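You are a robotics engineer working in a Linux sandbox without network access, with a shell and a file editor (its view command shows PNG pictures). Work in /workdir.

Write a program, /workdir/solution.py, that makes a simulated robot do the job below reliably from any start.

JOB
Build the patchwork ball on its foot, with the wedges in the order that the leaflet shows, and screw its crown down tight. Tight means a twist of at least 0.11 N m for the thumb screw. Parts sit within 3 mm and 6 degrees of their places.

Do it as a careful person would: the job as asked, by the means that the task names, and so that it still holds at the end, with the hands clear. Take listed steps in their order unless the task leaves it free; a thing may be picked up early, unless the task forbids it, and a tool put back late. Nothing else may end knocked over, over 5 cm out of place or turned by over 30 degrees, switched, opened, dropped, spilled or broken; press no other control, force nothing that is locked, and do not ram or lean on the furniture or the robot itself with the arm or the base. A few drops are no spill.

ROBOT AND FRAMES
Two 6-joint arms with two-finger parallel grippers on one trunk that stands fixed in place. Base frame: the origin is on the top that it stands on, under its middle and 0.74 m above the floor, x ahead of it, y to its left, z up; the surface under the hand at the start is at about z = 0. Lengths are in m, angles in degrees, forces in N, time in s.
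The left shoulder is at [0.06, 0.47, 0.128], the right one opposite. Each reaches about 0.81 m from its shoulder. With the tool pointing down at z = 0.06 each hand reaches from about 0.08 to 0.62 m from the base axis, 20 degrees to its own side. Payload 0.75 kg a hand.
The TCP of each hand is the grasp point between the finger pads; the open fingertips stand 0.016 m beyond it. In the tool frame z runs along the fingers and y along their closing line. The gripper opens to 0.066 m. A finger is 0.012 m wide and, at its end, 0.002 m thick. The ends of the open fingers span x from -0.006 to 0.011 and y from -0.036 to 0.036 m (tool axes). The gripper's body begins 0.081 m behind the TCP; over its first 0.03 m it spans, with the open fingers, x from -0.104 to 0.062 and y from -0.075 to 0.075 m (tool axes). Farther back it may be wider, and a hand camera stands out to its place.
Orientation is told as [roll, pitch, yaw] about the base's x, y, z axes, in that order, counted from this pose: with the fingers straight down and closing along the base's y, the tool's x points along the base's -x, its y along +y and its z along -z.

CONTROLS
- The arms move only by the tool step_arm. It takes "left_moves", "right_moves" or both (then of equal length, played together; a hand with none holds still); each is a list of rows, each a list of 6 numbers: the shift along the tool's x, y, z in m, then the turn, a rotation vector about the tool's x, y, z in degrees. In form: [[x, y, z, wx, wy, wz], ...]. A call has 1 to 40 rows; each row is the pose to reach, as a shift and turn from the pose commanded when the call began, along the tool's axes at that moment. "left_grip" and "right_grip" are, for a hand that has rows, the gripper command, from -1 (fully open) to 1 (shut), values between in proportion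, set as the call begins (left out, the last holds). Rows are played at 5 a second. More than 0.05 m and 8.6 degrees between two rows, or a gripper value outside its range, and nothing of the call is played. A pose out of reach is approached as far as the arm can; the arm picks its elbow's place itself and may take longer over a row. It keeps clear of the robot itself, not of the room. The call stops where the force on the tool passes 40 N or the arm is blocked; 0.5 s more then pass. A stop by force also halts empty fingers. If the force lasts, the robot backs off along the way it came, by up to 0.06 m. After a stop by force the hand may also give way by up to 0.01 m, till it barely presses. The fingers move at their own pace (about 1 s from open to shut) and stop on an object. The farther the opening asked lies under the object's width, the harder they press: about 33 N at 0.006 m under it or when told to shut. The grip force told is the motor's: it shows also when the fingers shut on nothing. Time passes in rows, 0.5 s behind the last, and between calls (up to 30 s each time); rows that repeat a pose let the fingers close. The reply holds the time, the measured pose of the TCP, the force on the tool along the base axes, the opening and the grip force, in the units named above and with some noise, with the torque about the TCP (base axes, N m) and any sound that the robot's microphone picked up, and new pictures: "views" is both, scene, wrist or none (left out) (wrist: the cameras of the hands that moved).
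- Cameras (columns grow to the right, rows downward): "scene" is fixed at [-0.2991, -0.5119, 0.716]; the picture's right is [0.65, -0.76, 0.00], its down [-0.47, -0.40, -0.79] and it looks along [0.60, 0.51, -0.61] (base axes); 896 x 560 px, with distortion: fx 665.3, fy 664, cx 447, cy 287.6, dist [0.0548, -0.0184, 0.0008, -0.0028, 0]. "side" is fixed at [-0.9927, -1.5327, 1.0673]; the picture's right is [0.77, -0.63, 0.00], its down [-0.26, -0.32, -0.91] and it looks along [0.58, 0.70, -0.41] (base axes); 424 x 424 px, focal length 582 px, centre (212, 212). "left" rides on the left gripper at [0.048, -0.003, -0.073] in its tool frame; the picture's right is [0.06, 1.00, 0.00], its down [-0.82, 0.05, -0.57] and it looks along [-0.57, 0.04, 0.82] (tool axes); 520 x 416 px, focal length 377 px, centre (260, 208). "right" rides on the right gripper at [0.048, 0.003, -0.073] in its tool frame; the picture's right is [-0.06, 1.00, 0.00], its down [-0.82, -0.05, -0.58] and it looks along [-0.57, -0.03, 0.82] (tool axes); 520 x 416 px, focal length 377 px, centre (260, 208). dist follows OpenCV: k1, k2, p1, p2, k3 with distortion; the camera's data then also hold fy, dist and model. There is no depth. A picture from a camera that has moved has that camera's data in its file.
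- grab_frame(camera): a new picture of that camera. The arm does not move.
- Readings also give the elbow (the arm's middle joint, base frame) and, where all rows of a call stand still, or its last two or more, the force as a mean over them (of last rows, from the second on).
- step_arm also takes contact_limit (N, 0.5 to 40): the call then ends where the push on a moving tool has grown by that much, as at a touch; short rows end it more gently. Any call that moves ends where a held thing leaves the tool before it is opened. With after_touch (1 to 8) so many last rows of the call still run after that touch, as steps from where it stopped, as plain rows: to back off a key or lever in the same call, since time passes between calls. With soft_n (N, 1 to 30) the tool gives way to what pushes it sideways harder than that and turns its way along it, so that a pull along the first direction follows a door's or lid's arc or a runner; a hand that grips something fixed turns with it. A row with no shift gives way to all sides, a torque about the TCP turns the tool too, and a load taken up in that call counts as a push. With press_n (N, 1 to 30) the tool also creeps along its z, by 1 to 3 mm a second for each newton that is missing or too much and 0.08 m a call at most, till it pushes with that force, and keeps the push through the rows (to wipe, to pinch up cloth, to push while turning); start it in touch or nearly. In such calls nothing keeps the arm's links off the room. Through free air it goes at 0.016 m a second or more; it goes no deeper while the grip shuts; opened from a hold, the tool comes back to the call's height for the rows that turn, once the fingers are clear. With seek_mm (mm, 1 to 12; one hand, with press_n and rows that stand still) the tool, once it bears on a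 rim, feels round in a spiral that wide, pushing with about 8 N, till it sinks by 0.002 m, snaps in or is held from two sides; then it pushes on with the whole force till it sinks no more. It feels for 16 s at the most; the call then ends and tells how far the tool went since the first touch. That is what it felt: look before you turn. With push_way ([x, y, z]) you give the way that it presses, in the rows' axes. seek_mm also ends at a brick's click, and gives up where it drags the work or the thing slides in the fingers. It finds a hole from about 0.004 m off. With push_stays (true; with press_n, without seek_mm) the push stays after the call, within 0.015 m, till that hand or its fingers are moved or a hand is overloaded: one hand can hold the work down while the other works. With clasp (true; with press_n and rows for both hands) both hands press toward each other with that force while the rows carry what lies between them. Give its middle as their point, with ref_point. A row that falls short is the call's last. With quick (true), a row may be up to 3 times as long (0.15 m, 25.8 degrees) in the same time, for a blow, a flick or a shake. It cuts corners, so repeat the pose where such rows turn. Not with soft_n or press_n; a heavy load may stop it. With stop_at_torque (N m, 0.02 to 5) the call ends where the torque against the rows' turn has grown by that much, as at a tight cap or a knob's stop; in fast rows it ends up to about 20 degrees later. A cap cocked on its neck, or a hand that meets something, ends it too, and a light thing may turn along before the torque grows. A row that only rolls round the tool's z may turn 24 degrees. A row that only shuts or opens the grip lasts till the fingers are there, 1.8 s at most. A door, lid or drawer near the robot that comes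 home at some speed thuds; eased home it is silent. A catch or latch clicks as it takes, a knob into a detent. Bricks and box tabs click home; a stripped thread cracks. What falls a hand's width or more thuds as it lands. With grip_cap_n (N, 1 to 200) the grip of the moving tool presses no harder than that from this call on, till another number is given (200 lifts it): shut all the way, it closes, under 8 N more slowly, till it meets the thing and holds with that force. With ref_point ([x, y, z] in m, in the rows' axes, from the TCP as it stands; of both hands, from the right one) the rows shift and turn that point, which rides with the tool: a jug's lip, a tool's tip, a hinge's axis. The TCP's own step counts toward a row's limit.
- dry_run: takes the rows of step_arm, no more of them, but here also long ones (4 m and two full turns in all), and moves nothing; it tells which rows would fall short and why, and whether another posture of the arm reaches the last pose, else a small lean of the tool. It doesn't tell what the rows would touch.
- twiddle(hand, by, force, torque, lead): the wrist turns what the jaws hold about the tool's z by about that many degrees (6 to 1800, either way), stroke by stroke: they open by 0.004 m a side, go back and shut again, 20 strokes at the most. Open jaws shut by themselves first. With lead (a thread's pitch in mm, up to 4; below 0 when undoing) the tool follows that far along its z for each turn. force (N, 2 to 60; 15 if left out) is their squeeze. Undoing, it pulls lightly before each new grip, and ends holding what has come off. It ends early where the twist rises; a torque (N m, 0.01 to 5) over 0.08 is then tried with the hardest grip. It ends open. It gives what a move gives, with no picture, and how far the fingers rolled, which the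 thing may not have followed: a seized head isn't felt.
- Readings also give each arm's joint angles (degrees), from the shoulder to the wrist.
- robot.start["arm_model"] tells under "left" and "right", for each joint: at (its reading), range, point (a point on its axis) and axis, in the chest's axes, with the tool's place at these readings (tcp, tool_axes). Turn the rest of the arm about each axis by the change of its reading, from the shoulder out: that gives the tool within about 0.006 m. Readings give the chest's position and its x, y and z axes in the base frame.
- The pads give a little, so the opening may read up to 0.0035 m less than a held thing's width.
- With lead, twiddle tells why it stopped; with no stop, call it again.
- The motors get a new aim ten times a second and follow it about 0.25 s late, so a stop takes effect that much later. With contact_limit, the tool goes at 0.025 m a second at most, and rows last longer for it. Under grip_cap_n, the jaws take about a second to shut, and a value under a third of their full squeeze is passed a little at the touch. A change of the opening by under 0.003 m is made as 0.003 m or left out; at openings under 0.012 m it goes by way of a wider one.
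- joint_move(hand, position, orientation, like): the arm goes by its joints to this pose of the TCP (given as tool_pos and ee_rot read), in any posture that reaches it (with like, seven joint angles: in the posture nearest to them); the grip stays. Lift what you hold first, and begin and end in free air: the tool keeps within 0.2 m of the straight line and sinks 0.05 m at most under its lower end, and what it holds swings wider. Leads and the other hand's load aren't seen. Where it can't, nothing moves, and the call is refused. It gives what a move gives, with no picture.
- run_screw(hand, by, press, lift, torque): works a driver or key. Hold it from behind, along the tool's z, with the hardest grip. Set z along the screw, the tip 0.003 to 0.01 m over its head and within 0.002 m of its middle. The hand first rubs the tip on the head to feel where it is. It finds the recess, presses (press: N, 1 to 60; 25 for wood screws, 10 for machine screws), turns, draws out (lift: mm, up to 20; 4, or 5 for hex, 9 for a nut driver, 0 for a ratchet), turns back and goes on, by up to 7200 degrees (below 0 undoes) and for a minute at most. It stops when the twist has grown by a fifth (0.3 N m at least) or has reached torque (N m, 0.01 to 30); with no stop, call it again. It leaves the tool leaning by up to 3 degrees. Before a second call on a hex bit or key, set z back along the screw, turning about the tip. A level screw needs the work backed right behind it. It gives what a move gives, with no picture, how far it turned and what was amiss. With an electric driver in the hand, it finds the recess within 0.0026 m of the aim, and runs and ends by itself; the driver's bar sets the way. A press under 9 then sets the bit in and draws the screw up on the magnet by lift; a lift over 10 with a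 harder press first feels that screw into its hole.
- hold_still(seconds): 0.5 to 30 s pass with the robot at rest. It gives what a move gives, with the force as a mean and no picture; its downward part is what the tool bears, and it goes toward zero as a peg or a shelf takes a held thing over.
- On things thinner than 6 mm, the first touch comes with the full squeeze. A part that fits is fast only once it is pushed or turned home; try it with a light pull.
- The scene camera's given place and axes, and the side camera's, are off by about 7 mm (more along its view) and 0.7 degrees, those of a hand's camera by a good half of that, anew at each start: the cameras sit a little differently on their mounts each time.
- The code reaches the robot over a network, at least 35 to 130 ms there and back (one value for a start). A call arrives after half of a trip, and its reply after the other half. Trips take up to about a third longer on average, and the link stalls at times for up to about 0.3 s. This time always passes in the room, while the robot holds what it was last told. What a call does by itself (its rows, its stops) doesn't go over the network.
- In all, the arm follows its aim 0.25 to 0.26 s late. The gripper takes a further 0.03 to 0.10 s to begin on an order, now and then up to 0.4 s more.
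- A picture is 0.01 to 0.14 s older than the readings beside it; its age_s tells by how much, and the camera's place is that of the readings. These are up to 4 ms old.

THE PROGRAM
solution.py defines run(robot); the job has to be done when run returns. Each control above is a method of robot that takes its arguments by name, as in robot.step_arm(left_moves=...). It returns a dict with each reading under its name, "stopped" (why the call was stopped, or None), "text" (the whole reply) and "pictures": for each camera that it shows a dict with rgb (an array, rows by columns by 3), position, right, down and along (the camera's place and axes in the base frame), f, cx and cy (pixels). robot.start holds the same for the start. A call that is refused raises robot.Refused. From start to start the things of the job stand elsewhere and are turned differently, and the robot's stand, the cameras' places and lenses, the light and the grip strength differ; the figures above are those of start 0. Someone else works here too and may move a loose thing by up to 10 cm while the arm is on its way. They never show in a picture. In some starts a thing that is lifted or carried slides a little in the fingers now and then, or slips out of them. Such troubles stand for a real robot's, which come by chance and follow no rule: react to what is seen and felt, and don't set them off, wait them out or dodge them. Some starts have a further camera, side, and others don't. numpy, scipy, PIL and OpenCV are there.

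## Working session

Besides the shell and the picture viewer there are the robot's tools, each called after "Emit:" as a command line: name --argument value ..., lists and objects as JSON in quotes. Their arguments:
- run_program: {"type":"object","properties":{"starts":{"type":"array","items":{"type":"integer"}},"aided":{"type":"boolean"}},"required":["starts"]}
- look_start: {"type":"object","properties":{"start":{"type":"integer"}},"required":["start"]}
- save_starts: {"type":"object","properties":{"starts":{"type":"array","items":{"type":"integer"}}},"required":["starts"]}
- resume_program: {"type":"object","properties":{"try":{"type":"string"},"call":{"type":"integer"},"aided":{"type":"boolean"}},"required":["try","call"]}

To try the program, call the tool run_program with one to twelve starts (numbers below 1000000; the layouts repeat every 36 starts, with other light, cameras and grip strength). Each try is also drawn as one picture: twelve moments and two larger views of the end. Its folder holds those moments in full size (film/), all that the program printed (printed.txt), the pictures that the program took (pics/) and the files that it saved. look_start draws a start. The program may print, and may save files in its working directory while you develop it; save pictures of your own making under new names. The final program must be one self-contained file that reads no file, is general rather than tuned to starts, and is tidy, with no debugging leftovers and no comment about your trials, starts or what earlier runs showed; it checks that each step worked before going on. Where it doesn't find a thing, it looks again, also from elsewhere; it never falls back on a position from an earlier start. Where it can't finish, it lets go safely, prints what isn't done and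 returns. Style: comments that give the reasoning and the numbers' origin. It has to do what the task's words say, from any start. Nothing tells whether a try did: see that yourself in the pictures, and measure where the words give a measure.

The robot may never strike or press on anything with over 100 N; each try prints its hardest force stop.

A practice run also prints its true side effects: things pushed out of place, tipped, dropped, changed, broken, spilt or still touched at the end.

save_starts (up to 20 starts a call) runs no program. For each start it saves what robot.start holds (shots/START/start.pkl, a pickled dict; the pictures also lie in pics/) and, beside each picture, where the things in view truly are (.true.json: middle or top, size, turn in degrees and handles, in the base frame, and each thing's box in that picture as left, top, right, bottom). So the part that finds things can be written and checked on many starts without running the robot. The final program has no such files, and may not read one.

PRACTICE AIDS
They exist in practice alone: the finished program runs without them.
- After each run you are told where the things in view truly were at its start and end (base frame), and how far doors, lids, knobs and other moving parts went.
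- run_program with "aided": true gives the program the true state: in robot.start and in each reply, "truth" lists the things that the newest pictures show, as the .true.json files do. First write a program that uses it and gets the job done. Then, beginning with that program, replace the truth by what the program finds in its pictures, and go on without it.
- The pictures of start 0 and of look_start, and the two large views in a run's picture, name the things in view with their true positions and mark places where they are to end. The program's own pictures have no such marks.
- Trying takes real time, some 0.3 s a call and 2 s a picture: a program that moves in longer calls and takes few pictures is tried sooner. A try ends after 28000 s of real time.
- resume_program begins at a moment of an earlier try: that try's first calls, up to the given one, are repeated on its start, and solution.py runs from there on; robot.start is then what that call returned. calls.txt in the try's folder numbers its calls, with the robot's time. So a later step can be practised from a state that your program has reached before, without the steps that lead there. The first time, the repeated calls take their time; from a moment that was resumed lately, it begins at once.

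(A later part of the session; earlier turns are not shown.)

View /workdir/tmp/m.jpg

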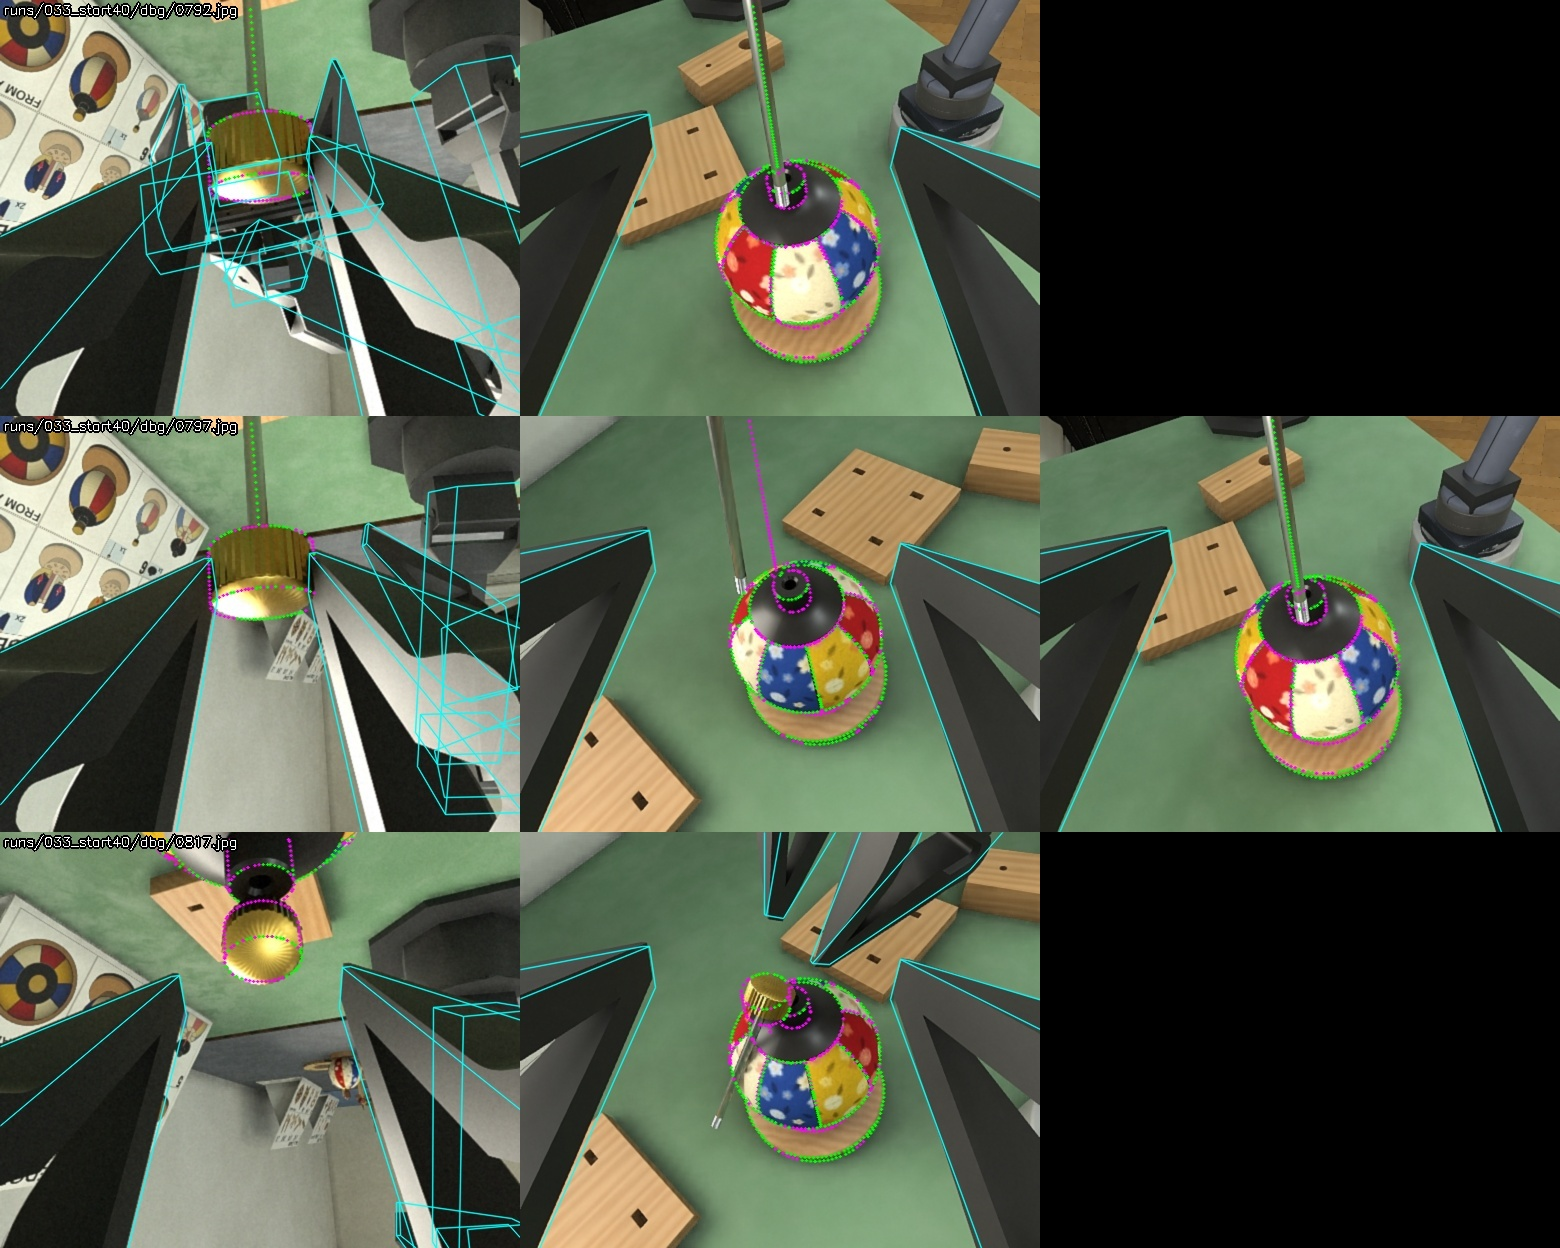

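```bash
cd /workdir; cat dev/see.py
```

```text
from shapes import *  # dev

# Paints as log(red / green) and log(blue / green), less those of the green table top, which takes out the cameras'
# colour casts. Each paint has a few samples, from its lit to its shaded look; a pixel gets that of the nearest.
PAINT_SAMPLES = {TABLE: [(0, 0), (0.04, 0.06), (0.08, -0.12), (0, -0.3)],
                 WHITE: [(0.2, 0.17), (0.27, 0.19), (0.12, 0.26)],
                 CREAM: [(0.265, 0.06), (0.28, -0.02)],
                 WOOD: [(0.42, 0), (0.39, -0.12), (0.48, -0.12), (0.47, -0.27), (0.57, -0.33), (0.7, -0.52)],
                 YELLOW: [(0.29, -0.4), (0.4, -0.62), (0.52, -0.85), (0.48, -1.4)],
                 RED: [(1.0, 0.1), (1.3, 0), (1.8, 0.3)],
                 BLUE: [(0.05, 0.55), (-0.2, 0.85)]}


def paint_chart():
    paints, samples = zip(*[(paint, s) for paint, group in PAINT_SAMPLES.items() for s in group])
    grid = np.mgrid[-200:200, -200:200].astype(np.float32) / 100
    return np.uint8(paints)[np.argmin([np.hypot(grid[0] - u, grid[1] - v) for u, v in samples], 0)]


PAINT_CHART = paint_chart()


def log_colours(rgb):
    red, green, blue = cv2.split(np.log(cv2.GaussianBlur(rgb.astype(np.float32), (0, 0), 0.8) + 6))
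    return np.dstack([red - green, blue - green, green])


def table_colour(pictures):
    colours = np.concatenate([log_colours(rgb)[::4, ::4].reshape(-1, 3) for rgb in pictures])
    return np.median(colours[(colours[:, 0] < -0.1) & (colours[:, 1] < -0.08) & (colours[:, 2] > np.log(60))], 0)


def paints_of(rgb, table):
    colours = log_colours(rgb) - table
    i = np.clip(colours[..., :2] * 100 + 200.5, 0, 399).astype(int)
    paints = PAINT_CHART[i[..., 0], i[..., 1]]
    paints[(colours[..., 2] < -0.55) & (paints & (WHITE | CREAM) > 0)] = BLACK
    # Overexposed, wood looks cream and cream looks white.
    burnt = rgb[..., 0] > 240
    paints[burnt & (paints == CREAM)] = CREAM | WOOD
    paints[burnt & (paints == WHITE)] = WHITE | CREAM
    return paints


class Eye:
    """A hand camera, and what its pictures have taught about the arm that carries it.

    The arm's readings are off by constant joint offsets (up to 2.5 degrees) and the camera sits a little off its
    given place. With these twelve numbers fitted, the camera's pose is right to about half a millimetre."""

    SPREAD = np.r_[np.full(6, 1.5 * DEG), np.array([3, 3, 6]) * MM, np.full(3, 0.45 * DEG)]

    def __init__(self, side, given, table):
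        self.side, self.given, self.table = side, given, table
        self.errors = np.zeros(12)

    def joints(self, reading):
        return reading + self.errors[:6]

    def mount(self):
        return self.given @ from_vec(self.errors[6:])

    def camera(self, reading):
        return fk(self.side, self.joints(reading)) @ self.mount()


class View:
    """A picture of a hand camera, with both arms' joint readings and openings at that moment."""

    def __init__(self, picture, side, eyes, readings, gaps):
        self.side, self.eye, self.eyes, self.readings, self.gaps = side, eyes[side], eyes, readings, gaps
        self.rgb = cv2.GaussianBlur(picture["rgb"], (0, 0), 0.6)
        self.paints = paints_of(picture["rgb"], self.eye.table)
        self.f, self.centre = picture["f"], np.array([picture["cx"], picture["cy"]]) - 0.5
        self.size = np.array(self.paints.shape[::-1])
        self.place()

    def place(self):
        """Sets the camera and the arms where the calibration, as it now stands, has them."""
        self.T = self.eye.camera(self.readings[self.side])
        self.tools, self.robot = {}, []
        for side, reading in self.readings.items():
            q = self.eyes[side].joints(reading)
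            self.tools[side] = fk(side, q)
            own = side == self.side
            self.robot += finger_bodies(self.tools[side], self.gaps[side]) if own else arm_bodies(side, q, self.gaps[side])

    def project(self, points):
        """Pixels of points in the base frame; those behind the camera land far outside."""
        p = (points - self.T[:3, 3]) @ self.T[:3, :3]
        return np.where(p[..., 2:] > 0.02, self.f * p[..., :2] / np.maximum(p[..., 2:], 0.02) + self.centre, -1e4)

    def ray(self, uv):
        return unit((uv - self.centre) / self.f @ self.T[:3, :2].T + self.T[:3, 2])

    def inside(self, uv, border=2):
        return ((uv > border) & (uv < self.size - 1 - border)).all(-1)

    def sample(self, image, uv, mode=cv2.INTER_NEAREST):
        return cv2.remap(image, np.ascontiguousarray(uv, np.float32), None, mode)

    def slopes(self, lines):
        """Along lines of points half a pixel apart: how the colour changes over 2 pixels, and how sharp a step that is."""
        colours = self.sample(self.rgb, lines, cv2.INTER_LINEAR).astype(np.float32) ** 2  # about linear in light
        change = colours[:, 9:-5] - colours[:, 5:-9]
        return change, np.linalg.norm(change, axis=2) / np.maximum(2 * np.sqrt(colours[:, 7:-7].mean((1, 2)))[:, None], 100)

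    def hidden(self, points, bodies, margin):
        return hidden(self.T[:3, 3], points, bodies, margin)

    def shadow(self, bodies, grow=2):
        """The pixels that bodies take up, and grow more round them."""
        mask = np.zeros(self.paints.shape, np.uint8)
        for solid, T in bodies:
            a, b = apply(inv(self.T) @ T, solid.ends).swapaxes(0, 1)
            cut = (a[:, 2] - 0.01) * (b[:, 2] - 0.01) < 0
            p = np.r_[a, b, a[cut] + (b - a)[cut] * ((0.01 - a[cut, 2]) / (b - a)[cut, 2])[:, None]]
            p = p[p[:, 2] > 0.0099]
            if len(p):
                cv2.fillConvexPoly(mask, cv2.convexHull(np.int32(self.f * p[:, :2] / p[:, 2:] + self.centre + 0.5)), 1)
        return cv2.dilate(mask, np.ones((2 * grow + 1,) * 2)) > 0

    def screened(self, bodies, margin, point, radius):
        """The pixels, within a radius round a point, in which bodies stand before that point."""
        columns, rows = self.size // 4
        rays = self.ray(np.mgrid[:rows, :columns][::-1].transpose(1, 2, 0) * 4 + 1.5)
        ends = self.T[:3, 3] + rays * np.linalg.norm(point - self.T[:3, 3])
        mask = np.linalg.norm(ends - point, axis=-1) < radius
        mask[mask] = self.hidden(ends[mask], bodies, margin)
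        return cv2.resize(np.uint8(mask), self.size) > 0


def hidden(eye, points, bodies, margin):
    """Which points the bodies hide from eye. What merely touches a point doesn't hide it."""
    result = np.zeros(len(points), bool)
    rays = points - eye
    lengths = np.linalg.norm(rays, axis=1)
    rays = rays / lengths[:, None]
    ends = points - rays * (3 * margin + MM)
    for solid, T in bodies:
        middle = T[:3, :3] @ solid.middle + T[:3, 3] - eye
        along = rays @ middle
        nearest = np.minimum(np.maximum(along, 0), lengths)
        near = ~result & (middle @ middle + nearest * (nearest - 2 * along) < (solid.radius + margin) ** 2)
        if near.any():
            result[near] = solid.hides((eye - T[:3, 3]) @ T[:3, :3], (ends[near] - T[:3, 3]) @ T[:3, :3], margin)
    return result


class Outline:
    """Points along the edges that a view should show of a thing, and where the picture has those edges."""

    def __init__(self, view, thing, others, spacing):
        self.view, self.thing = view, thing
        T = thing.pose(view.tools)
        eye = apply(inv(T), view.T[:3, 3])
        edges = [part.edges(eye) for part in thing.parts]
        owner = np.repeat(np.arange(len(edges)), [len(e[0]) for e in edges])
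        ends, inward, inner, outer = map(np.concatenate, zip(*edges))
        lengths = np.linalg.norm(np.diff(unit(ends - eye), axis=1)[:, 0], axis=1) * view.f
        total = np.cumsum(lengths)
        at = np.arange(spacing / 2, total[-1], spacing)
        i = np.searchsorted(total, at)
        points = ends[i, 1] + (ends[i, 0] - ends[i, 1]) * ((total[i] - at) / lengths[i])[:, None]
        world = apply(T, points)
        shown = view.inside(view.project(world), 4)
        bodies = [body for other in others if other is not thing for body in other.bodies(view.tools)]
        for group, margin in ((view.robot, 1.5 * MM), (bodies, 0.8 * MM)):
            shown[shown] = ~view.hidden(world[shown], group, margin)
        for k, part in enumerate(thing.parts):
            if part in thing.solids:
                rest = shown & (owner[i] != k)
                shown[rest] = ~part.hides(eye, points[rest], -0.1 * MM)
        i = i[shown]
        self.points, self.along = points[shown], unit(ends[i, 1] - ends[i, 0])
        self.inward, self.inner, self.outer = inward[i], inner[i], outer[i]

    def search(self, span):
        """Looks across each edge, span pixels either way, for a sharp step with the right paints on its sides."""
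        view, T = self.view, self.thing.pose(self.view.tools)
        uv, ahead, within = view.project(apply(T, self.points + 1e-4 * np.stack([0 * self.along, self.along, self.inward])))
        normal = unit((ahead - uv)[:, ::-1] * (1, -1))
        self.normal = normal * np.where(((within - uv) * normal).sum(1) > 0, -1, 1)[:, None]
        steps = np.arange(-span - 4, span + 4.1, 0.5)
        lines = uv[:, None] + steps[:, None] * self.normal[:, None]
        change, slope = view.slopes(lines)
        paints, n = view.sample(view.paints, lines), len(steps) - 16
        inner = np.mean([paints[:, k:k + n] & self.inner[:, None] > 0 for k in (1, 3, 5)], 0)
        outer = np.mean([paints[:, k:k + n] & self.outer[:, None] > 0 for k in (11, 13, 15)], 0)
        hole = self.inner == 0
        inner[hole] = change[hole, 1:-1, 0] > 0
        before, peak, after = slope[:, :-2], slope[:, 1:-1], slope[:, 2:]
        score = (peak >= before) & (peak > after) & view.inside(lines[:, 8:-8], 3)
        score = score * peak ** 2 / (peak ** 2 + 15 ** 2) * (0.1 + 0.9 * inner) * (0.15 + 0.85 * outer)
        best = np.arange(len(uv)), (score * np.exp(-0.7 * (steps[8:-8] / span) ** 2) * (0.6 + 0.4 * peak / (peak + 50))).argmax(1)
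        bend = np.minimum(before[best] - 2 * peak[best] + after[best], -1e-3)
        offset = steps[8:-8][best[1]] + np.clip(0.25 * (before[best] - after[best]) / bend, -0.3, 0.3)
        self.found, self.weight = uv + offset[:, None] * self.normal, score[best]
        if (self.outer == 0).sum() > 8:
            self.search_stripe(self.outer == 0, uv, 2 * span)

    def search_stripe(self, rod, uv, span):
        """Finds the straight line that has an edge at a rod's radius on both its sides."""
        points, normal = apply(inv(self.view.T) @ self.thing.pose(self.view.tools), self.points[rod]), self.normal[rod]
        steps, half = np.arange(-span - 3.5, span + 3.6, 0.5), self.view.f * Rod.RADIUS / points[:, 2:]
        sides = [self.view.slopes(uv[rod, None] + (steps + side * half)[..., None] * normal[:, None])[1] for side in (-1, 1)]
        both = np.sqrt(np.prod([slope / (slope + 20) for slope in sides], 0))
        along = np.linalg.norm(uv[rod] - uv[rod][0], axis=1)
        first, last = np.mgrid[:both.shape[1], :both.shape[1]].reshape(2, -1, 1)
        paths = first + (last - first) * along / along.max()
        scores = both[np.arange(len(along)), paths.round().astype(int)].mean(1)
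        path = paths[scores > 0.98 * scores.max()]
        self.found[rod] = uv[rod] + (path.mean(0) / 2 - span)[:, None] * normal
        self.weight[rod] = min(3 * scores.max(), 1)

    def misses(self):
        """Distances in pixels to the edges found, and how they change with the thing's pose and the camera's."""
        M = inv(self.view.T) @ self.thing.pose(self.view.tools)
        p = apply(M, self.points)
        xy = p[:, :2] / p[:, 2:]
        miss = ((self.view.f * xy + self.view.centre - self.found) * self.normal).sum(1)
        pull = np.c_[self.normal, -(self.normal * xy).sum(1)] * self.view.f / p[:, 2:]
        own = pull @ M[:3, :3]
        return miss, np.c_[own, np.cross(self.points - self.thing.pivot, own)], -np.c_[pull, np.cross(p, pull)]


def spread(length, angle):
    return np.r_[np.broadcast_to(length, 3) * MM, np.broadcast_to(angle, 3) * DEG]


class Fit:
    """Pulls things onto their edges in the views, from coarse to fine (spans, in pixels).

    free maps each thing to how far it may be off at the outset (in its own axes); slack says the same of the
    cameras. Afterwards: share, the part of each thing's outline that the pictures bear out; count, the number of
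    such points; doubt, each thing's covariance; cameras, where each view puts its camera, with the weight of that."""

    def __init__(self, free, views, others=(), spans=(8, 5, 3, 2, 2), slack=spread(0.5, 0.12), spacing=4):
        things, starts = list(free), [view.T for view in views]
        others = list({*others, *things})
        prior = np.diag(np.concatenate([*free.values(), *[slack] * len(views)]) ** -2.0)
        moved = np.zeros(len(prior))
        slots = {item: np.arange(6) + 6 * k for k, item in enumerate(things + list(views))}
        H, outlines = prior, []
        for level, span in enumerate(spans):
            if level % 2 == 0:
                outlines = [Outline(view, thing, others, spacing) for view in views for thing in things]
                outlines = [outline for outline in outlines if len(outline.points) > 3]
            for outline in outlines:
                outline.search(span)
            for width in (0.5 * span, 0.33 * span, 0.25 * span):
                H, g = prior.copy(), prior @ moved
                for outline in outlines:
                    miss, by_thing, by_camera = outline.misses()
                    J, i = np.c_[by_thing, by_camera], np.r_[slots[outline.thing], slots[outline.view]]
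                    weight = outline.weight / (1 + (miss / width) ** 2) ** 2 / (2.5 * width) ** 2
                    H[np.ix_(i, i)] += J.T * weight @ J
                    g[i] += J.T @ (weight * miss)
                step = -np.linalg.solve(H, g)
                moved += step
                for thing in things:
                    thing.T = thing.T @ shift(*thing.pivot) @ from_vec(step[slots[thing]]) @ shift(*-thing.pivot)
                for view in views:
                    view.T = view.T @ from_vec(step[slots[view]])
        covariance = np.linalg.inv(H)
        self.outlines, self.share, self.count = outlines, {}, {}
        for thing in things:
            good = [o.weight * (abs(o.misses()[0]) < 1.2) for o in outlines if o.thing is thing]
            good = np.concatenate(good + [np.zeros(1)])
            self.share[thing], self.count[thing] = good.mean(), good.sum()
        for o in outlines: o.drawn, o.missed = o.thing.pose(o.view.tools), o.misses()[0]  # dev
        self.doubt = {thing: covariance[np.ix_(slots[thing], slots[thing])] for thing in things}
        self.cameras = {view: (view.T, (H - prior)[np.ix_(slots[view], slots[view])]) for view in views}
        for view, T in zip(views, starts):
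            view.T = T

    def trust(self, view):
        """Moves the things with the view's camera back to where its arm reads it. That arm then finds them where
        it sees them, whatever is left of its errors."""
        for thing in self.share:
            back = view.T @ inv(self.cameras[view][0]) @ thing.pose(view.tools)
            thing.T = inv(view.tools[thing.holder]) @ back if thing.holder else back
```

```bash
cd /workdir; cat dev/find.py
```

```text
from see import *  # dev
from scipy.optimize import least_squares


class Plan:
    """A grid over a piece of the table, onto which pictures are laid as if seen from straight above."""

    def __init__(self, middle, half, cell):
        nx, ny = (np.broadcast_to(half, 2) / cell).astype(int)
        self.xy, self.cell = np.mgrid[-nx:nx + 1, -ny:ny + 1].transpose(1, 2, 0) * cell + middle[:2], cell

    def lay(self, view, image, z, mode=cv2.INTER_NEAREST):
        return view.sample(image, view.project(np.dstack([self.xy, np.full(self.xy.shape[:2], z)])), mode)

    def under(self, things, margin):
        mask = np.zeros(self.xy.shape[:2], np.uint8)
        for solid, T in bodies_of([thing for thing in things if not thing.holder]):
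            cells = (apply(T, solid.corners)[:, :2] - self.xy[0, 0]) / self.cell
            cv2.fillConvexPoly(mask, cv2.convexHull(np.int32(cells[:, ::-1] + 0.5)), 1)
        return cv2.distanceTransform(1 - mask, cv2.DIST_L2, 5) <= margin / self.cell

    def stencil(self, half):
        n = int(half / self.cell)
        return np.mgrid[-n:n + 1, -n:n + 1] * self.cell

    def peak(self, score):
        return self.xy[np.unravel_index(score.argmax(), score.shape)]


def correlate(image, kernel):
    return cv2.filter2D(image, -1, kernel.astype(np.float32), borderType=cv2.BORDER_CONSTANT)


def spot_foot(view):
    """Where a view shows the bare foot, or None. The eight dark slots make a wave round a ring of wood: its
    strength marks the place and its phase gives the turn, even while the camera's pose is some degrees off."""
    ahead = view.ray(view.centre)
    if ahead[2] > -0.3:
        return None
    plan = Plan(view.T[:3, 3] + ahead * (HUB_TOP - view.T[2, 3]) / ahead[2], 0.36, 1.5 * MM)
    light = np.log(plan.lay(view, view.rgb[..., 0], HUB_TOP, cv2.INTER_LINEAR).astype(np.float32) + 20)
    dark = np.clip(cv2.morphologyEx(light, cv2.MORPH_BLACKHAT, np.ones((9, 9))), 0, 0.7)
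    x, y = plan.stencil(0.04)
    r = np.hypot(x, y)
    ring = abs(r - 0.026) < 0.006
    kernel = ring * np.exp(8j * np.arctan2(y, x)) / ring.sum()
    wave = correlate(dark, kernel.real) + 1j * correlate(dark, kernel.imag)
    wood = correlate(np.float32(plan.lay(view, view.paints, HUB_TOP) & WOOD > 0), (r < 0.038) / (r < 0.038).sum())
    score = abs(wave) * (wood > 0.6)
    if score.max() < 0.05:
        return None
    return Thing("foot", shift(*plan.peak(score)) @ turn(EZ, np.angle(wave.flat[score.argmax()]) / 8))


class Sighting:
    """How a thing that stands on the table lies before a hand camera, measured in one view alone."""

    def __init__(self, view, thing, others=(), slack=spread(10, 3)):
        fit = Fit({thing: spread(0.001, 0.001)}, [view], others, (9, 7, 5, 3, 2, 2), slack)
        camera, weight = fit.cameras[view]
        self.view, self.thing, self.seen = view, thing, inv(camera) @ thing.T
        self.good = fit.share[thing] > 0.3 and fit.count[thing] > 50
        # Twelve numbers describe an arm to about 0.3 mm and 0.1 degrees, so no sighting counts for more than that.
        doubt = np.linalg.inv(weight + np.diag(spread(30, 10) ** -2)) + np.diag(spread(0.3, 0.1) ** 2)
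        self.whiten = np.linalg.cholesky(np.linalg.inv(doubt)).T

    def miss(self):
        D = self.seen @ inv(self.thing.T) @ self.view.eye.camera(self.view.readings[self.view.side])
        return self.whiten @ np.r_[D[:3, 3], (D[[2, 0, 1], [1, 2, 0]] - D[[1, 2, 0], [2, 0, 1]]) / 2]


def calibrate(eyes, sightings):
    """Finds the arms' errors, and the places of the things sighted, that make all sightings agree.
    Returns each sighting's remaining miss, in standard deviations."""
    things = list({sighting.thing: None for sighting in sightings})
    starts = [thing.T for thing in things]

    def misses(x):
        for eye, errors in zip(eyes, x[:12 * len(eyes)].reshape(-1, 12)):
            eye.errors = errors * Eye.SPREAD
        for thing, T, (dx, dy, angle) in zip(things, starts, x[12 * len(eyes):].reshape(-1, 3) * 0.1):
            thing.T = shift(dx, dy) @ T @ turn(EZ, angle)
        each = np.array([sighting.miss() for sighting in sightings])
        return np.r_[(each / (1 + (each ** 2).sum(1, keepdims=True) / tolerance ** 2) ** 0.4).ravel(), x]

    x = np.r_[np.concatenate([eye.errors / Eye.SPREAD for eye in eyes]), np.zeros(3 * len(things))]
    for tolerance in (30, 4):
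        x = least_squares(misses, x, xtol=1e-3, ftol=1e-3).x
    misses(x)
    return np.array([np.linalg.norm(sighting.miss()) for sighting in sightings])


def bodies_of(things, tools=None):
    return [body for thing in things for body in thing.bodies(tools)]


def explained(view, paint, others):
    """The pixels that show this paint, or one of these, where one of the other things accounts for it."""
    bodies = bodies_of(others, view.tools)
    return np.any([(view.paints & one > 0) & view.shadow([(solid, T) for solid, T in bodies if (solid.dot_paints & one).any()])
                   for one in 2 ** np.arange(8) if one & paint], 0)


def laid(plan, views, z, others):
    """The paints that the views show at height z over each cell; none where something taller is in the way."""
    layers = []
    for view in views:
        tall = [(s, T) for s, T in bodies_of(others, view.tools) + FIXTURES if apply(T, s.corners)[:, 2].max() > z + 0.015]
        layers.append(plan.lay(view, view.paints * ~(view.shadow(view.robot, 6) | view.shadow(tall)), z))
    return np.array(layers)


def votes(layers, paint):
    """From 1, where all views show the paint, to -1, where none does; 0 where none sees."""
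    seen = (layers > 0).sum(0)
    return np.float32((2 * (layers & paint > 0).sum(0) - seen) / (seen + 0.3))


def rectangle(plan, values, half, angles, halo=lambda x, y: 1):
    """The best place for a rectangle that is to have high values in it, and low ones within halo(x, y) round it."""
    best = (-1, None)
    for angle in np.arange(*angles, 4) * DEG:
        x, y = np.tensordot(turn(EZ, -angle)[:2, :2], plan.stencil(np.hypot(*half) + 0.03), 1)
        beyond = np.maximum(abs(x) - half[0], abs(y) - half[1])
        inside, outside = beyond < 0, (beyond > 0) * (beyond < 0.015) * halo(x, y)
        score = correlate(values, 0.6 * inside / inside.sum() - 0.4 * outside / outside.sum())
        if score.max() > best[0]:
            best = score.max(), shift(*plan.peak(score)) @ turn(EZ, angle)
    return best


def nearest_views(views, point, count, others=()):
    """The views that show a point from nearest, taken from directions that differ."""
    ranked = []
    for view in views:
        around = point + np.r_[np.eye(3), -np.eye(3)] * 0.022
        shown = view.inside(view.project(around)) & ~view.hidden(around, view.robot + bodies_of(others, view.tools), MM)
        if shown.sum() >= 3:
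            ranked.append((view, shown.mean() ** 2 / np.linalg.norm(view.T[:3, 3] - point), unit(view.T[:3, 3] - point)))
    chosen = []
    while ranked and len(chosen) < count:
        novelty = [min([np.linalg.norm(way - old[2]) for old in chosen] + [0.5]) + 0.25 for _, _, way in ranked]
        chosen.append(ranked.pop(int(np.argmax([n * item[1] for n, item in zip(novelty, ranked)]))))
    return [view for view, _, _ in chosen]


def find_slabs(plan, views, kind, count, others):
    """Racks or the block: wooden rectangles. Of a rack's four quarter turns, its slots tell the right one."""
    top, found = SHAPES[kind][0].corners.max(0), []
    wood = votes(laid(plan, views, top[2], others), WOOD | (BLACK if kind == "block" else 0))
    for _ in range(count):
        wood[plan.under([*others, *found], 3 * MM)] = 0
        score, T = rectangle(plan, wood, top[:2], (0, 90 if kind == "rack" else 180))
        if score < 0.45:
            break
        tries = [Thing(kind, T @ turn(EZ, k * 90 * DEG)) for k in range(4 if kind == "rack" else 1)]
        near = nearest_views(views, T[:3, 3] + top[2] * EZ, 5, others)
        found.append(max(tries, key=lambda thing: Fit({thing: FLAT}, near, others, slack=spread(2, 0.3)).count[thing]))
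    return found


FLAT = spread((10, 10, 0.01), (0.01, 0.01, 5))


def find_leaflet(plan, views):
    """The leaflet's front edge: a strip that is white in all views, with bare table before it and at its ends."""
    layers = laid(plan, views, 0, [])
    white = np.where((layers == TABLE).any(0), -1, votes(layers, WHITE) > -0.5)
    score, T = rectangle(plan, np.float32(white), (0.21, 0.025), (-130, -50), lambda x, y: (y < 0.02) * (1 + 3 * (abs(x) > 0.21)))
    return [Thing("leaflet", T @ shift(y=0.0965 - 0.025))] if score > 0.4 else []


class Matcher:
    """Scores poses of a thing by the paints that the views show where it would be: 1 if all are right."""

    def __init__(self, thing, views, others, blur=0.0):
        self.thing, self.views, self.maps = thing, views, []
        others = [other for other in others if other is not thing]
        solids = [solid for solid in thing.solids if solid.paint != ANY]
        self.dots, self.areas, paints = (np.concatenate([getattr(s, name) for s in solids]) for name in ("dots", "dot_areas", "dot_paints"))
        # A face that lies against another of the thing's solids never shows.
        bare = np.min([solid.distance(self.dots + 3 * MM * unit(self.areas)) for solid in solids], 0) > 0
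        self.dots, self.areas = self.dots[bare], self.areas[bare]
        paints, self.layer = np.unique(paints[bare], return_inverse=True)
        for view in views:
            middle = thing.middle(view.tools)
            scale = view.f / np.linalg.norm(middle - view.T[:3, 3])
            clear = ~view.screened(view.robot + bodies_of(others, view.tools), 2 * MM, middle, thing.solids[0].radius + 0.04)
            robot = view.shadow(view.robot, 4)
            layers = []
            for paint in paints:
                own = np.uint8(view.paints & paint > 0)
                # Closing the patch takes in the cloth's print; wood counts for less, as there is so much other wood.
                size = 2 * int(3 * MM * scale) + 1
                patch = cv2.morphologyEx(own, cv2.MORPH_CLOSE, cv2.getStructuringElement(cv2.MORPH_ELLIPSE, (size, size)))
                value = np.where((patch > 0) & (view.paints != TABLE), 1.0, np.where(view.paints == TABLE, -1.2, -0.6))
                value[(view.paints == WHITE) & (value < 0)] = 0.3 if paint == CREAM else -0.3
                value[explained(view, paint, others) | robot & (view.paints & (BLACK | WHITE) > 0)] = 0
                value = cv2.GaussianBlur(np.float32(value * clear), (0, 0), 0.7 + blur * scale)
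                layers.append(np.pad(value, 1))
            self.maps.append((np.vstack(layers), view.f / scale))

    def fill(self, T):
        """The score of one pose, as a part of the best that it could have with what the views show of it."""
        return self.score(T[None])[0] / (self.score(T[None], abs)[0] + 0.03)

    def score(self, poses, change=lambda values: values):
        total = 0.0
        for view, (values, distance) in zip(self.views, self.maps):
            M = np.float32(inv(view.T) @ (view.tools[self.thing.holder] if self.thing.holder else np.eye(4)) @ poses)
            p = np.float32(self.dots) @ M[:, :3, :3].swapaxes(1, 2) + M[:, None, :3, 3]
            middle = M[:, :3, 3] + M[:, :3, :3] @ self.thing.pivot
            toward = -(unit(middle)[:, None] @ M[:, :3, :3])[:, 0]
            shown = np.maximum(toward @ self.areas.T, 0) * distance ** 2 / (middle ** 2).sum(1, keepdims=True)
            uv = np.clip(view.f * p[..., :2] / np.maximum(p[..., 2:], 0.02) + view.centre + 1, 0, view.size + 1)
            uv[..., 1] += self.layer * (view.size[1] + 2)
            total += (shown * change(view.sample(values, uv, cv2.INTER_LINEAR))).sum(1)
        # A convex body's shadow is a quarter of its surface, on average.
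        return total / len(self.views) / (np.linalg.norm(self.areas, axis=1).sum() / 4)


def jiggled(T, pivot, size, n, random):
    """T, and n poses scattered round it."""
    steps = np.r_[np.zeros((1, 6)), random.normal(0, 1, (n, 6)) * size * random.uniform(0.2, 1.2, (n, 1))]
    D = np.tile(np.eye(4), (n + 1, 1, 1))
    D[:, :3, :3], D[:, :3, 3] = Rotation.from_rotvec(steps[:, 3:]).as_matrix(), steps[:, :3] + pivot
    return T @ D @ shift(*-pivot)


def lowest(thing, poses):
    corners = np.concatenate([solid.corners for solid in thing.solids])
    return (poses[..., 2, :3] @ corners.T).min(-1) + poses[..., 2, 3]


def wedge_attitudes():
    """A wedge mostly lies on its back or on a side; it may also lean on something, which gets a small handicap."""
    return [(turn(EZ, yaw * DEG) @ turn(EY, pitch * DEG) @ turn(EX, roll * DEG) @ turn(EY, 90 * DEG),
             0.03 * (pitch != 0 or abs(roll) not in (0, 112.5)))
            for roll in (0, -35, 35, -75, 75, -112.5, 112.5) for pitch in (0, -28, 28) for yaw in range(0, 360, 15)]


def placed(thing, rotations, points):
    """Poses that have a thing's middle at points, or as much higher as keeps it out of the table."""
    poses = np.array(rotations)
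    poses[:, :3, 3] = points - poses[:, :3, :3] @ thing.pivot
    poses[:, 2, 3] -= np.minimum(lowest(thing, poses), 0)
    return poses


def best_apart(poses, scores, count):
    """The best poses whose attitudes differ."""
    chosen = []
    for T in poses[np.argsort(-scores)[:200]]:
        if len(chosen) < count and all(apart(T, other)[1] > 50 * DEG for other in chosen):
            chosen.append(T)
    return chosen


END_FOR_END = shift(z=0.081) @ turn(EX, np.pi)  # a wedge looks much the same so turned
ANY_ATTITUDE = np.array([pose(R) for R in Rotation.random(1500, 0).as_matrix()])


def fit_part(kind, point, views, others, random):
    """The part that lies or stands within 25 mm of a point, if the views bear one out."""
    part = Thing(kind, shift(*point - SHAPES[kind][0].middle))
    coarse, fine = Matcher(part, views, others, 3 * MM), Matcher(part, views, others)

    def worth(poses):
        low = lowest(part, poses)
        return fine.score(poses) - 20 * np.maximum(-0.002 - low, 0) - 3 * np.clip(low - 0.007, 0, 0.02)

    def refined(seeds, count):
        for size in (1, 0.8, 0.6, 0.45, 0.3, 0.2):
            clouds = [jiggled(seed, part.pivot, spread(4, 9) * size, 80, random) for seed in seeds]
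            seeds = [cloud[worth(cloud).argmax()] for cloud in clouds]
        return [seeds[k] for k in np.argsort(-worth(np.array(seeds)))[:count]]

    def fitted(seeds):
        for part.T in seeds:
            fit = Fit({part: spread(4, 8)}, views, others, (4, 3, 2, 2), spread(1, 0.15))
            yield np.sqrt(max(worth(part.T[None])[0], 0) * fit.share[part]), part.T, fit

    places, results = point + box(*[np.linspace(-0.018, 0.018, 4)] * 2, [-point[2]]), []
    if kind in CLOTHS:
        attitudes, handicaps = map(np.array, zip(*wedge_attitudes()))
        poses = np.array([placed(part, attitudes, place) for place in places])
        scores = np.array([coarse.score(batch) for batch in poses]) - handicaps
        results += fitted(refined(best_apart(poses[scores.argmax(0), np.arange(len(attitudes))], scores.max(0), 8), 4))
        standing = [rack.T @ shift(*place * MM) @ turn(EZ, angle * DEG) @ shift(-TENON_TIP[0])
                    for rack in others if rack.kind == "rack" for place in RACK_SLOTS for angle in (-90, 90)]
        results += fitted([T for T in standing if np.linalg.norm(apply(T, part.pivot)[:2] - point[:2]) < 0.035])
    if max([result[2].share[part] for result in results], default=0) < 0.5:
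        # It may have fallen anyhow, onto anything: first where its middle is, then how it is turned.
        places = np.concatenate([places + z * EZ for z in np.arange(0.01, 0.08, 0.012)])
        middle = places[np.argmax([coarse.score(placed(part, ANY_ATTITUDE[:60], place)).mean() for place in places])]
        poses = np.concatenate([placed(part, ANY_ATTITUDE, middle + random.normal(0, 0.005, (1500, 3))) for _ in range(4)])
        seeds = refined(best_apart(poses, coarse.score(poses), 10), 4)
        results += fitted(seeds + refined([T @ END_FOR_END for T in seeds], 2 * (kind in CLOTHS)))
    _, part.T, fit = max(results, key=lambda result: result[0])
    part.results, part.score, part.near, part.info = results, _, views, (fine.fill(part.T), fit.share[part], fit.count[part])  # dev
    return part if fine.fill(part.T) > 0.5 and fit.share[part] > 0.28 and fit.count[part] > 20 else None


def find_parts(plan, views, kinds, others, random):
    """Parts of these kinds that are not among the other things; the boldest colours are taken first."""
    low, high = (laid(plan, views, z, others) for z in (0.022, 0.065))
    # Only a patch of a part's size counts, and only on the table: other things stand about the room.
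    green = cv2.morphologyEx(np.uint8((low == TABLE).any(0)), cv2.MORPH_OPEN, np.ones((7, 7)))
    table = cv2.fillConvexPoly(0 * green, cv2.convexHull(cv2.findNonZero(green)), 1) if green.any() else green
    found = []
    for kind in sorted(set(kinds), key=lambda kind: -SHAPES[kind][0].paint):
        blurred = [[cv2.GaussianBlur(votes(layers, SHAPES[kind][0].paint), (0, 0), size / plan.cell) for size in (0.009, 0.035)]
                   for layers in (low, high)]
        seen = np.max([np.minimum(patch + 0.3, patch - around - 0.3) for patch, around in blurred], 0)
        seen[cv2.erode(table, np.ones((9, 9))) == 0] = -1
        for _ in range(kinds.count(kind) + 4):
            known = [*others, *found]
            seen[plan.under([thing for thing in known if thing.kind in (kind, "leaflet", "crown", "screw")], 6 * MM)] = -1
            if seen.max() < 0 or sum(part.kind == kind for part in found) == kinds.count(kind):
                break
            point = np.r_[plan.peak(seen), 0.025]
            seen[np.linalg.norm(plan.xy - point[:2], axis=-1) < 0.025] = -1
            near = nearest_views(views, point, 4, known)
            part = near and fit_part(kind, point, near, known, random)
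            found += [part] if part else []
    return found


def find_foot(foot, plan, views, others, random):
    """The foot again, with whatever has been built on it by now: by its paints first, then by its edges."""
    near, start = nearest_views(views, foot.middle(), 4, others) or views, foot.T
    places = np.array([shift(*xy) for xy in plan.xy[::4, ::4].reshape(-1, 2)])
    matcher = Matcher(foot, near, others, 6 * MM)
    poses = np.concatenate([places @ pose(start[:3, :3]) @ turn(EZ, yaw * DEG) for yaw in range(0, 360, 30)])
    foot.T = poses[np.concatenate([matcher.score(batch) for batch in np.array_split(poses, 24)]).argmax()]
    matcher, results = Matcher(foot, near, others, MM), []
    for size in (1, 0.6, 0.3):
        cloud = jiggled(foot.T, foot.pivot, spread((8, 8, 0), (0, 0, 12)) * size, 200, random)
        foot.T = cloud[matcher.score(cloud).argmax()]
    for foot.T in [foot.T @ turn(EZ, yaw * DEG) for yaw in (0, -15, 15)]:
        fit = Fit({foot: FLAT}, near, others, slack=spread(2, 0.3))
        results.append((fit.share[foot], foot.T))
    share, T = max(results, key=lambda result: result[0])
    foot.T = T if share > 0.35 else start
    return [foot] if share > 0.35 else []
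```

```bash
cd /workdir; cat dev/shapes.py
```

```text
from geo import *  # dev
from scipy.spatial import ConvexHull

# Paints, one bit each, so that a set of them is a mask.
TABLE, WHITE, BLACK, CREAM, WOOD, YELLOW, RED, BLUE = 1, 2, 4, 8, 16, 32, 64, 128
ANY, BRASS = 255, YELLOW | WOOD | CREAM
CLOTHS = {"cream": CREAM, "yellow": YELLOW, "red": RED, "blue": BLUE}


class Solid:
    """A convex body (corners in mm). Its planes give distances and what it hides, its edges what a picture shows."""

    def __init__(self, corners, paint=BLACK, level_paint=None):
        corners = np.asarray(corners, float) * MM
        hull = ConvexHull(corners)
        self.level_paint = level_paint
        self.corners = corners[hull.vertices]
        self.middle = (corners.min(0) + corners.max(0)) / 2
        self.radius = np.linalg.norm(corners - self.middle, axis=1).max()
        self.planes = np.unique(hull.equations.round(5), axis=0)
        self.paint = paint
        face, k = np.nonzero(hull.neighbors > np.arange(len(hull.neighbors))[:, None])
        normals = np.stack([hull.equations[face, :3], hull.equations[hull.neighbors[face, k], :3]], 1)
        ends = corners[np.stack([hull.simplices[face, (k + 1) % 3], hull.simplices[face, (k + 2) % 3]], 1)]
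        bend = (normals[:, 0] * normals[:, 1]).sum(1)
        real = bend < 0.9999
        self.ends, self.normals, self.sharp = ends[real], normals[real], bend[real] < np.cos(35 * DEG)
        # For both faces at an edge: its paint, and the way from the edge into it.
        self.paints = np.where(abs(self.normals[..., 2]) > 0.99, level_paint or paint, paint)
        self.inward = unit(np.cross(self.normals, (self.ends[:, 1] - self.ends[:, 0])[:, None]))
        self.inward *= -np.sign((self.inward * self.normals[:, ::-1]).sum(-1, keepdims=True))
        # Points along the edges, thinned to about one in 10 mm, stand in for the body when it is carried.
        skin = np.concatenate([self.corners, *[np.linspace(a, b, 12) for a, b in self.ends]])
        self.skin = skin[np.unique((skin / 0.01).round(), axis=0, return_index=True)[1]]
        # Dots spread evenly over the faces (by golden-ratio steps), each with its share of area along its normal.
        a, b, c = corners[hull.simplices].swapaxes(0, 1)
        n = int(np.clip(hull.area / 6e-5, 24, 160))
        k = np.searchsorted(np.cumsum(np.linalg.norm(np.cross(b - a, c - a), axis=1) / 2), (np.arange(n) + 0.5) * hull.area / n)
        u, v = np.arange(n)[:, None] * np.array([0.7549, 0.5698])[:, None, None] % 1
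        self.dots = a[k] + np.sqrt(u) * ((1 - v) * (b - a)[k] + v * (c - a)[k])
        self.dot_areas = hull.equations[k, :3] * hull.area / n
        self.dot_paints = np.where(abs(hull.equations[k, 2]) > 0.99, level_paint or paint, paint)

    def distance(self, points):
        """Exact in front of a face, too small beside an edge, below zero inside."""
        return (points @ self.planes[:, :3].T + self.planes[:, 3]).max(-1)

    def hides(self, eye, points, margin):
        """Which lines of sight pass within margin of the body."""
        a = self.planes[:, :3] @ eye + self.planes[:, 3] - margin
        b = points @ self.planes[:, :3].T + self.planes[:, 3] - margin
        t = a / (a - b + 1e-12)
        enter = np.where(a > 0, np.where(b > 0, 2, t), 0).max(-1)
        return enter < np.where((a <= 0) & (b > 0), t, 1).min(-1)

    def edges(self, eye):
        """Outline and creases seen from eye: their ends, the way into the face shown, the paints on both sides."""
        facing = (unit(eye - self.ends[:, :1]) * self.normals).sum(-1)
        front, back = facing.max(1), facing.min(1)
        i = np.nonzero((front > 0) & ((back <= 0) | (self.sharp & (back > 0.12))))[0]
        k = facing[i].argmax(1)
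        inner = np.where(front[i] > 0.12, self.paints[i, k], self.paints[i, k] | self.paint)
        outer = np.where(back[i] > 0, self.paints[i, 1 - k], ANY if self.paint == ANY else ANY & ~inner)
        return self.ends[i], self.inward[i, k] - 0.05 * self.normals[i, k], inner, outer


class Rod(Solid):
    """The screw's shaft. It mirrors what is round it, so that each of its sides alone is easily mistaken;
    its middle line is given in their place, with no paint on either side."""

    RADIUS = 3 * MM

    def __init__(self, length):
        super().__init__(rings((3, 0), (3, 1.8 - length), (1.4, -length), sides=12), ANY)
        self.axis = np.outer((0, 2 - length), EZ) * MM

    def edges(self, eye):
        edges = super().edges(eye)
        rim = edges[0][:, :, 2].max(1) < -MM
        return [np.r_[old[rim], [new]] for old, new in zip(edges, (self.axis, unit(np.cross(eye, EZ)), 0, 0))]


class Hole:
    """A dark opening in a wooden top, given by its rim (mm)."""

    def __init__(self, rim):
        rim = np.asarray(rim, float) * MM
        self.ends = np.stack([rim, np.roll(rim, 1, 0)], 1)
        self.inward = unit(rim.mean(0) - self.ends.mean(1))

    def edges(self, eye):
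        n = len(self.ends) if unit(eye - self.ends[0, 0])[2] > 0.15 else 0
        return self.ends[:n], self.inward[:n], np.zeros(n, int), np.full(n, WOOD)


def box(x, y, z):
    return [(a, b, c) for a in x for b in y for c in z]


def rings(*levels, sides=32):
    """Corners of a turned body, from (radius, height) pairs."""
    grow = 2 / (1 + np.cos(np.pi / sides))
    return [r * grow * heading(a) + z * EZ for r, z in levels for a in np.arange(sides) * 2 * np.pi / sides]


def slot(T):
    return Hole(apply(T, [(-6.3, -3.3, 0), (6.3, -3.3, 0), (6.3, 3.3, 0), (-6.3, 3.3, 0)]))


def wedge_corners():
    """A wedge's frame: on the ball's axis, level with its bottom face, x outward. Its back is an eighth of a
    sphere of radius 55 round z = 39; the inner face is at x = 13.5; the sides stand 0.4 off the sector's."""
    corners = box([13.5], (-5.15, 5.15), (0, 85))
    for lat in np.linspace(np.arcsin(-39 / 55), np.arcsin(46 / 55), 13):
        r = 55 * np.cos(lat)
        half = 22.5 * DEG - 0.4 / r
        corners += [r * heading(a) + (39 + 55 * np.sin(lat)) * EZ for a in np.linspace(-half, half, 5)]
    return corners


# Sizes of the kit, in mm, from fitting these models to close-up pictures.
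HUB_TOP, CROWN_SEAT, SCREW_SEAT, TENON = 44 * MM, 128 * MM, 151 * MM, 12 * MM
TENON_TIP = np.array([26, 0, -12]) * MM
TENON_SOLID = Solid(box((20, 32), (-3, 3), (-9, 0)) + box((21, 31), (-2, 2), [-12]), WOOD)
RACK_SLOTS = np.array(box((-38, 38), (-35.5, 40.5), [18]))
SHAPES = {
    **{name: [Solid(wedge_corners(), paint, WOOD), TENON_SOLID] for name, paint in CLOTHS.items()},
    "foot": [Solid(rings((61.9, 2), (61.9, 16)), WOOD), Solid(rings((40.2, 16), (40.2, 44)), WOOD),
             Hole(rings((3.2, 44), sides=8)), *[slot(turn(EZ, k * 45 * DEG) @ shift(26, 0, 44)) for k in range(8)]],
    "rack": [Solid(box((-70, 70), (-69, 69), (0, 18)), WOOD), *[slot(shift(*p) @ turn(EZ, 90 * DEG)) for p in RACK_SLOTS]],
    "crown": [Solid(rings((30.1, 0), (30.1, 2), (10.3, 9)), BLACK | WHITE), Solid(rings((10.3, 9), (10.3, 23), sides=24), BLACK | WHITE),
              Solid(rings((13, -0.5), (13, -5), (11, -9), sides=24), BLACK | WHITE)],
    "screw": [Solid(rings((13, 2), (13, 16), sides=24), BRASS), Rod(118)],
    "block": [Solid(box((-30, 30), (-63, 63), (0, 36)), WOOD)],
    "leaflet": [Solid(box((-210, 210), (-96.5, 96.5), [0]) + box((-210, 210), [0], [265]), WHITE)],
}


# The camera pole between the arms, and the arms' plinths.
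FIXTURES = [(Solid(rings((48, 0), (48, 60), (38, 130), sides=12)), np.eye(4)),
            (Solid(rings((35, 100), sides=8) + [p + (-350, 0, 0) for p in rings((80, 700), sides=8)]), np.eye(4)),
            *[(Solid(rings((95, 0), (75, 100), sides=12) + box([-190], (-100, 100), (0, 70))), shift(*s[:2]))
              for s in SHOULDER.values()]]
# The robot holds its hands about 33 mm off each plinth and the joint on it (measured with dry_run); 3 mm to spare.
KEEP_OUT = [(Solid(corners), shift(*s[:2])) for s in SHOULDER.values() for corners in (
    rings((66, 0), (66, 135), (40, 159), sides=12),
    [p + corner for corner in box((-150, 81), (-71, 71), (0, 61)) for p in rings((36, 0), (25, 25), (1, 36), sides=12)])]
# It holds them off the pole too, the more so higher up.
KEEP_OUT += [(Solid(rings((54, 0), (54, 130), sides=12)), np.eye(4)),
             (Solid(rings((45, 100), sides=8) + [p + (-350, 0, 0) for p in rings((115, 700), sides=8)]), np.eye(4))]


# The point between the fingertips, in the tool's frame: their ends span x from -6 to 11 mm, so it is off the axis.
TIP = np.array([2.5, 0, 16]) * MM


def finger(sign):
    """In the tool's frame, shut: 12 mm wide and 2 thick at its tip, toed in by 3.5 degrees."""
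    corners = box((-6, 6), (0, 1.9), [0]) + box((-19.5, 19.5), (4, 28), [-62]) + box((-24, 24), (5, 28), (-78, -97))
    return Solid(np.multiply(corners, (1, sign, 1)) + TIP / MM)


def beads(corners):
    """Balls (middle, radius) that stand in for a box."""
    low, high = np.min(corners, 0), np.max(corners, 0)
    r = (high - low).min() / 2
    axes = [np.linspace(a + r, b - r, int((b - a - 2 * r) / (1.2 * r)) + 2) if b - a > 2.3 * r else [(a + b) / 2]
            for a, b in zip(low, high)]
    return [(*p, 1.2 * r) for p in box(*axes)]


# The arm's boxes in the frames of its links: upper arm (at the shoulder), forearm (at the elbow) and tool.
# The tool's are the rail, the motor and wrist, the hand camera, and the empty camera mount opposite.
LINK_BOXES = [
    [box((-30, 45), (-38, 38), (-30, 300)), box((0, 90), (-45, 45), (255, 335))],
    [box((-28, 28), (-34, 34), (-20, 320))],
    [box((-25, 25), (-76, 76), (-116, -81)), box((-36, 32), (-32, 32), (-215, -116)), box((42, 64), (-11, 11), (-92, -70)),
     box((-115, -40), (-26, 26), (-155, -105))],
]
LINK_SOLIDS = [[Solid(b) for b in boxes] for boxes in LINK_BOXES]
LINK_BALLS = [np.array([ball for b in boxes for ball in beads(b)]) * MM for boxes in LINK_BOXES]
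FINGERS = {sign: finger(sign) for sign in (-1, 1)}
FINGER_BALLS = np.array([(2.5 + x, 0.06 * d + r, 16 - d, r)
                         for d, n in ((1, 4), (4, 4), (8, 3), (13, 3), (19, 3), (27, 3), (37, 3), (49, 3), (63, 3), (82, 3))
                         for r in [min(0.9 + 0.185 * d, 11)]
                         for x in np.linspace(-1, 1, n) * (min(6 + 0.225 * d, 24) - 0.8 * r)]) * MM


def links(side, q):
    """Frames of the upper arm, the forearm and the tool."""
    elbow, _, tool = chain(side, q)
    upper, forearm = np.zeros((2,) + tool.shape)
    waist = spin(2, q[..., 0])
    upper[..., :3, :3], upper[..., :3, 3] = waist @ spin(1, q[..., 1]), SHOULDER[side]
    forearm[..., :3, :3], forearm[..., :3, 3] = waist @ spin(1, q[..., 1] + q[..., 2]), elbow
    upper[..., 3, 3] = forearm[..., 3, 3] = 1
    return upper, forearm, tool


def finger_bodies(tool, gap):
    return [(solid, tool @ shift(y=sign * gap / 2)) for sign, solid in FINGERS.items()]


def arm_bodies(side, q, gap):
    """An arm as a list of bodies: (solid, pose)."""
    frames = links(side, q)
    return [(s, T) for solids, T in zip(LINK_SOLIDS, frames) for s in solids] + finger_bodies(frames[2], gap)


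class Thing:
    """A part of the kit. T is its pose: in the base frame, or in the tool's frame while an arm holds it."""

    holder = grip = None

    def __init__(self, kind, T):
        self.kind, self.T = kind, T
        self.parts = list(SHAPES[kind])
        self.solids = [part for part in self.parts if isinstance(part, Solid)]
        self.pivot = self.solids[0].middle

    def take_on(self, solids, T):
        """Makes solids, set at T in its frame, a part of this thing."""
        added = [Solid(apply(T, solid.corners) / MM, solid.paint, solid.level_paint) for solid in solids]
        self.parts, self.solids = self.parts + added, self.solids + added

    def pose(self, tools=None):
        return self.T if self.holder is None else tools[self.holder] @ self.T

    def middle(self, tools=None):
        return apply(self.pose(tools), self.pivot)

    def bodies(self, tools=None):
        return [(solid, self.pose(tools)) for solid in self.solids]
```

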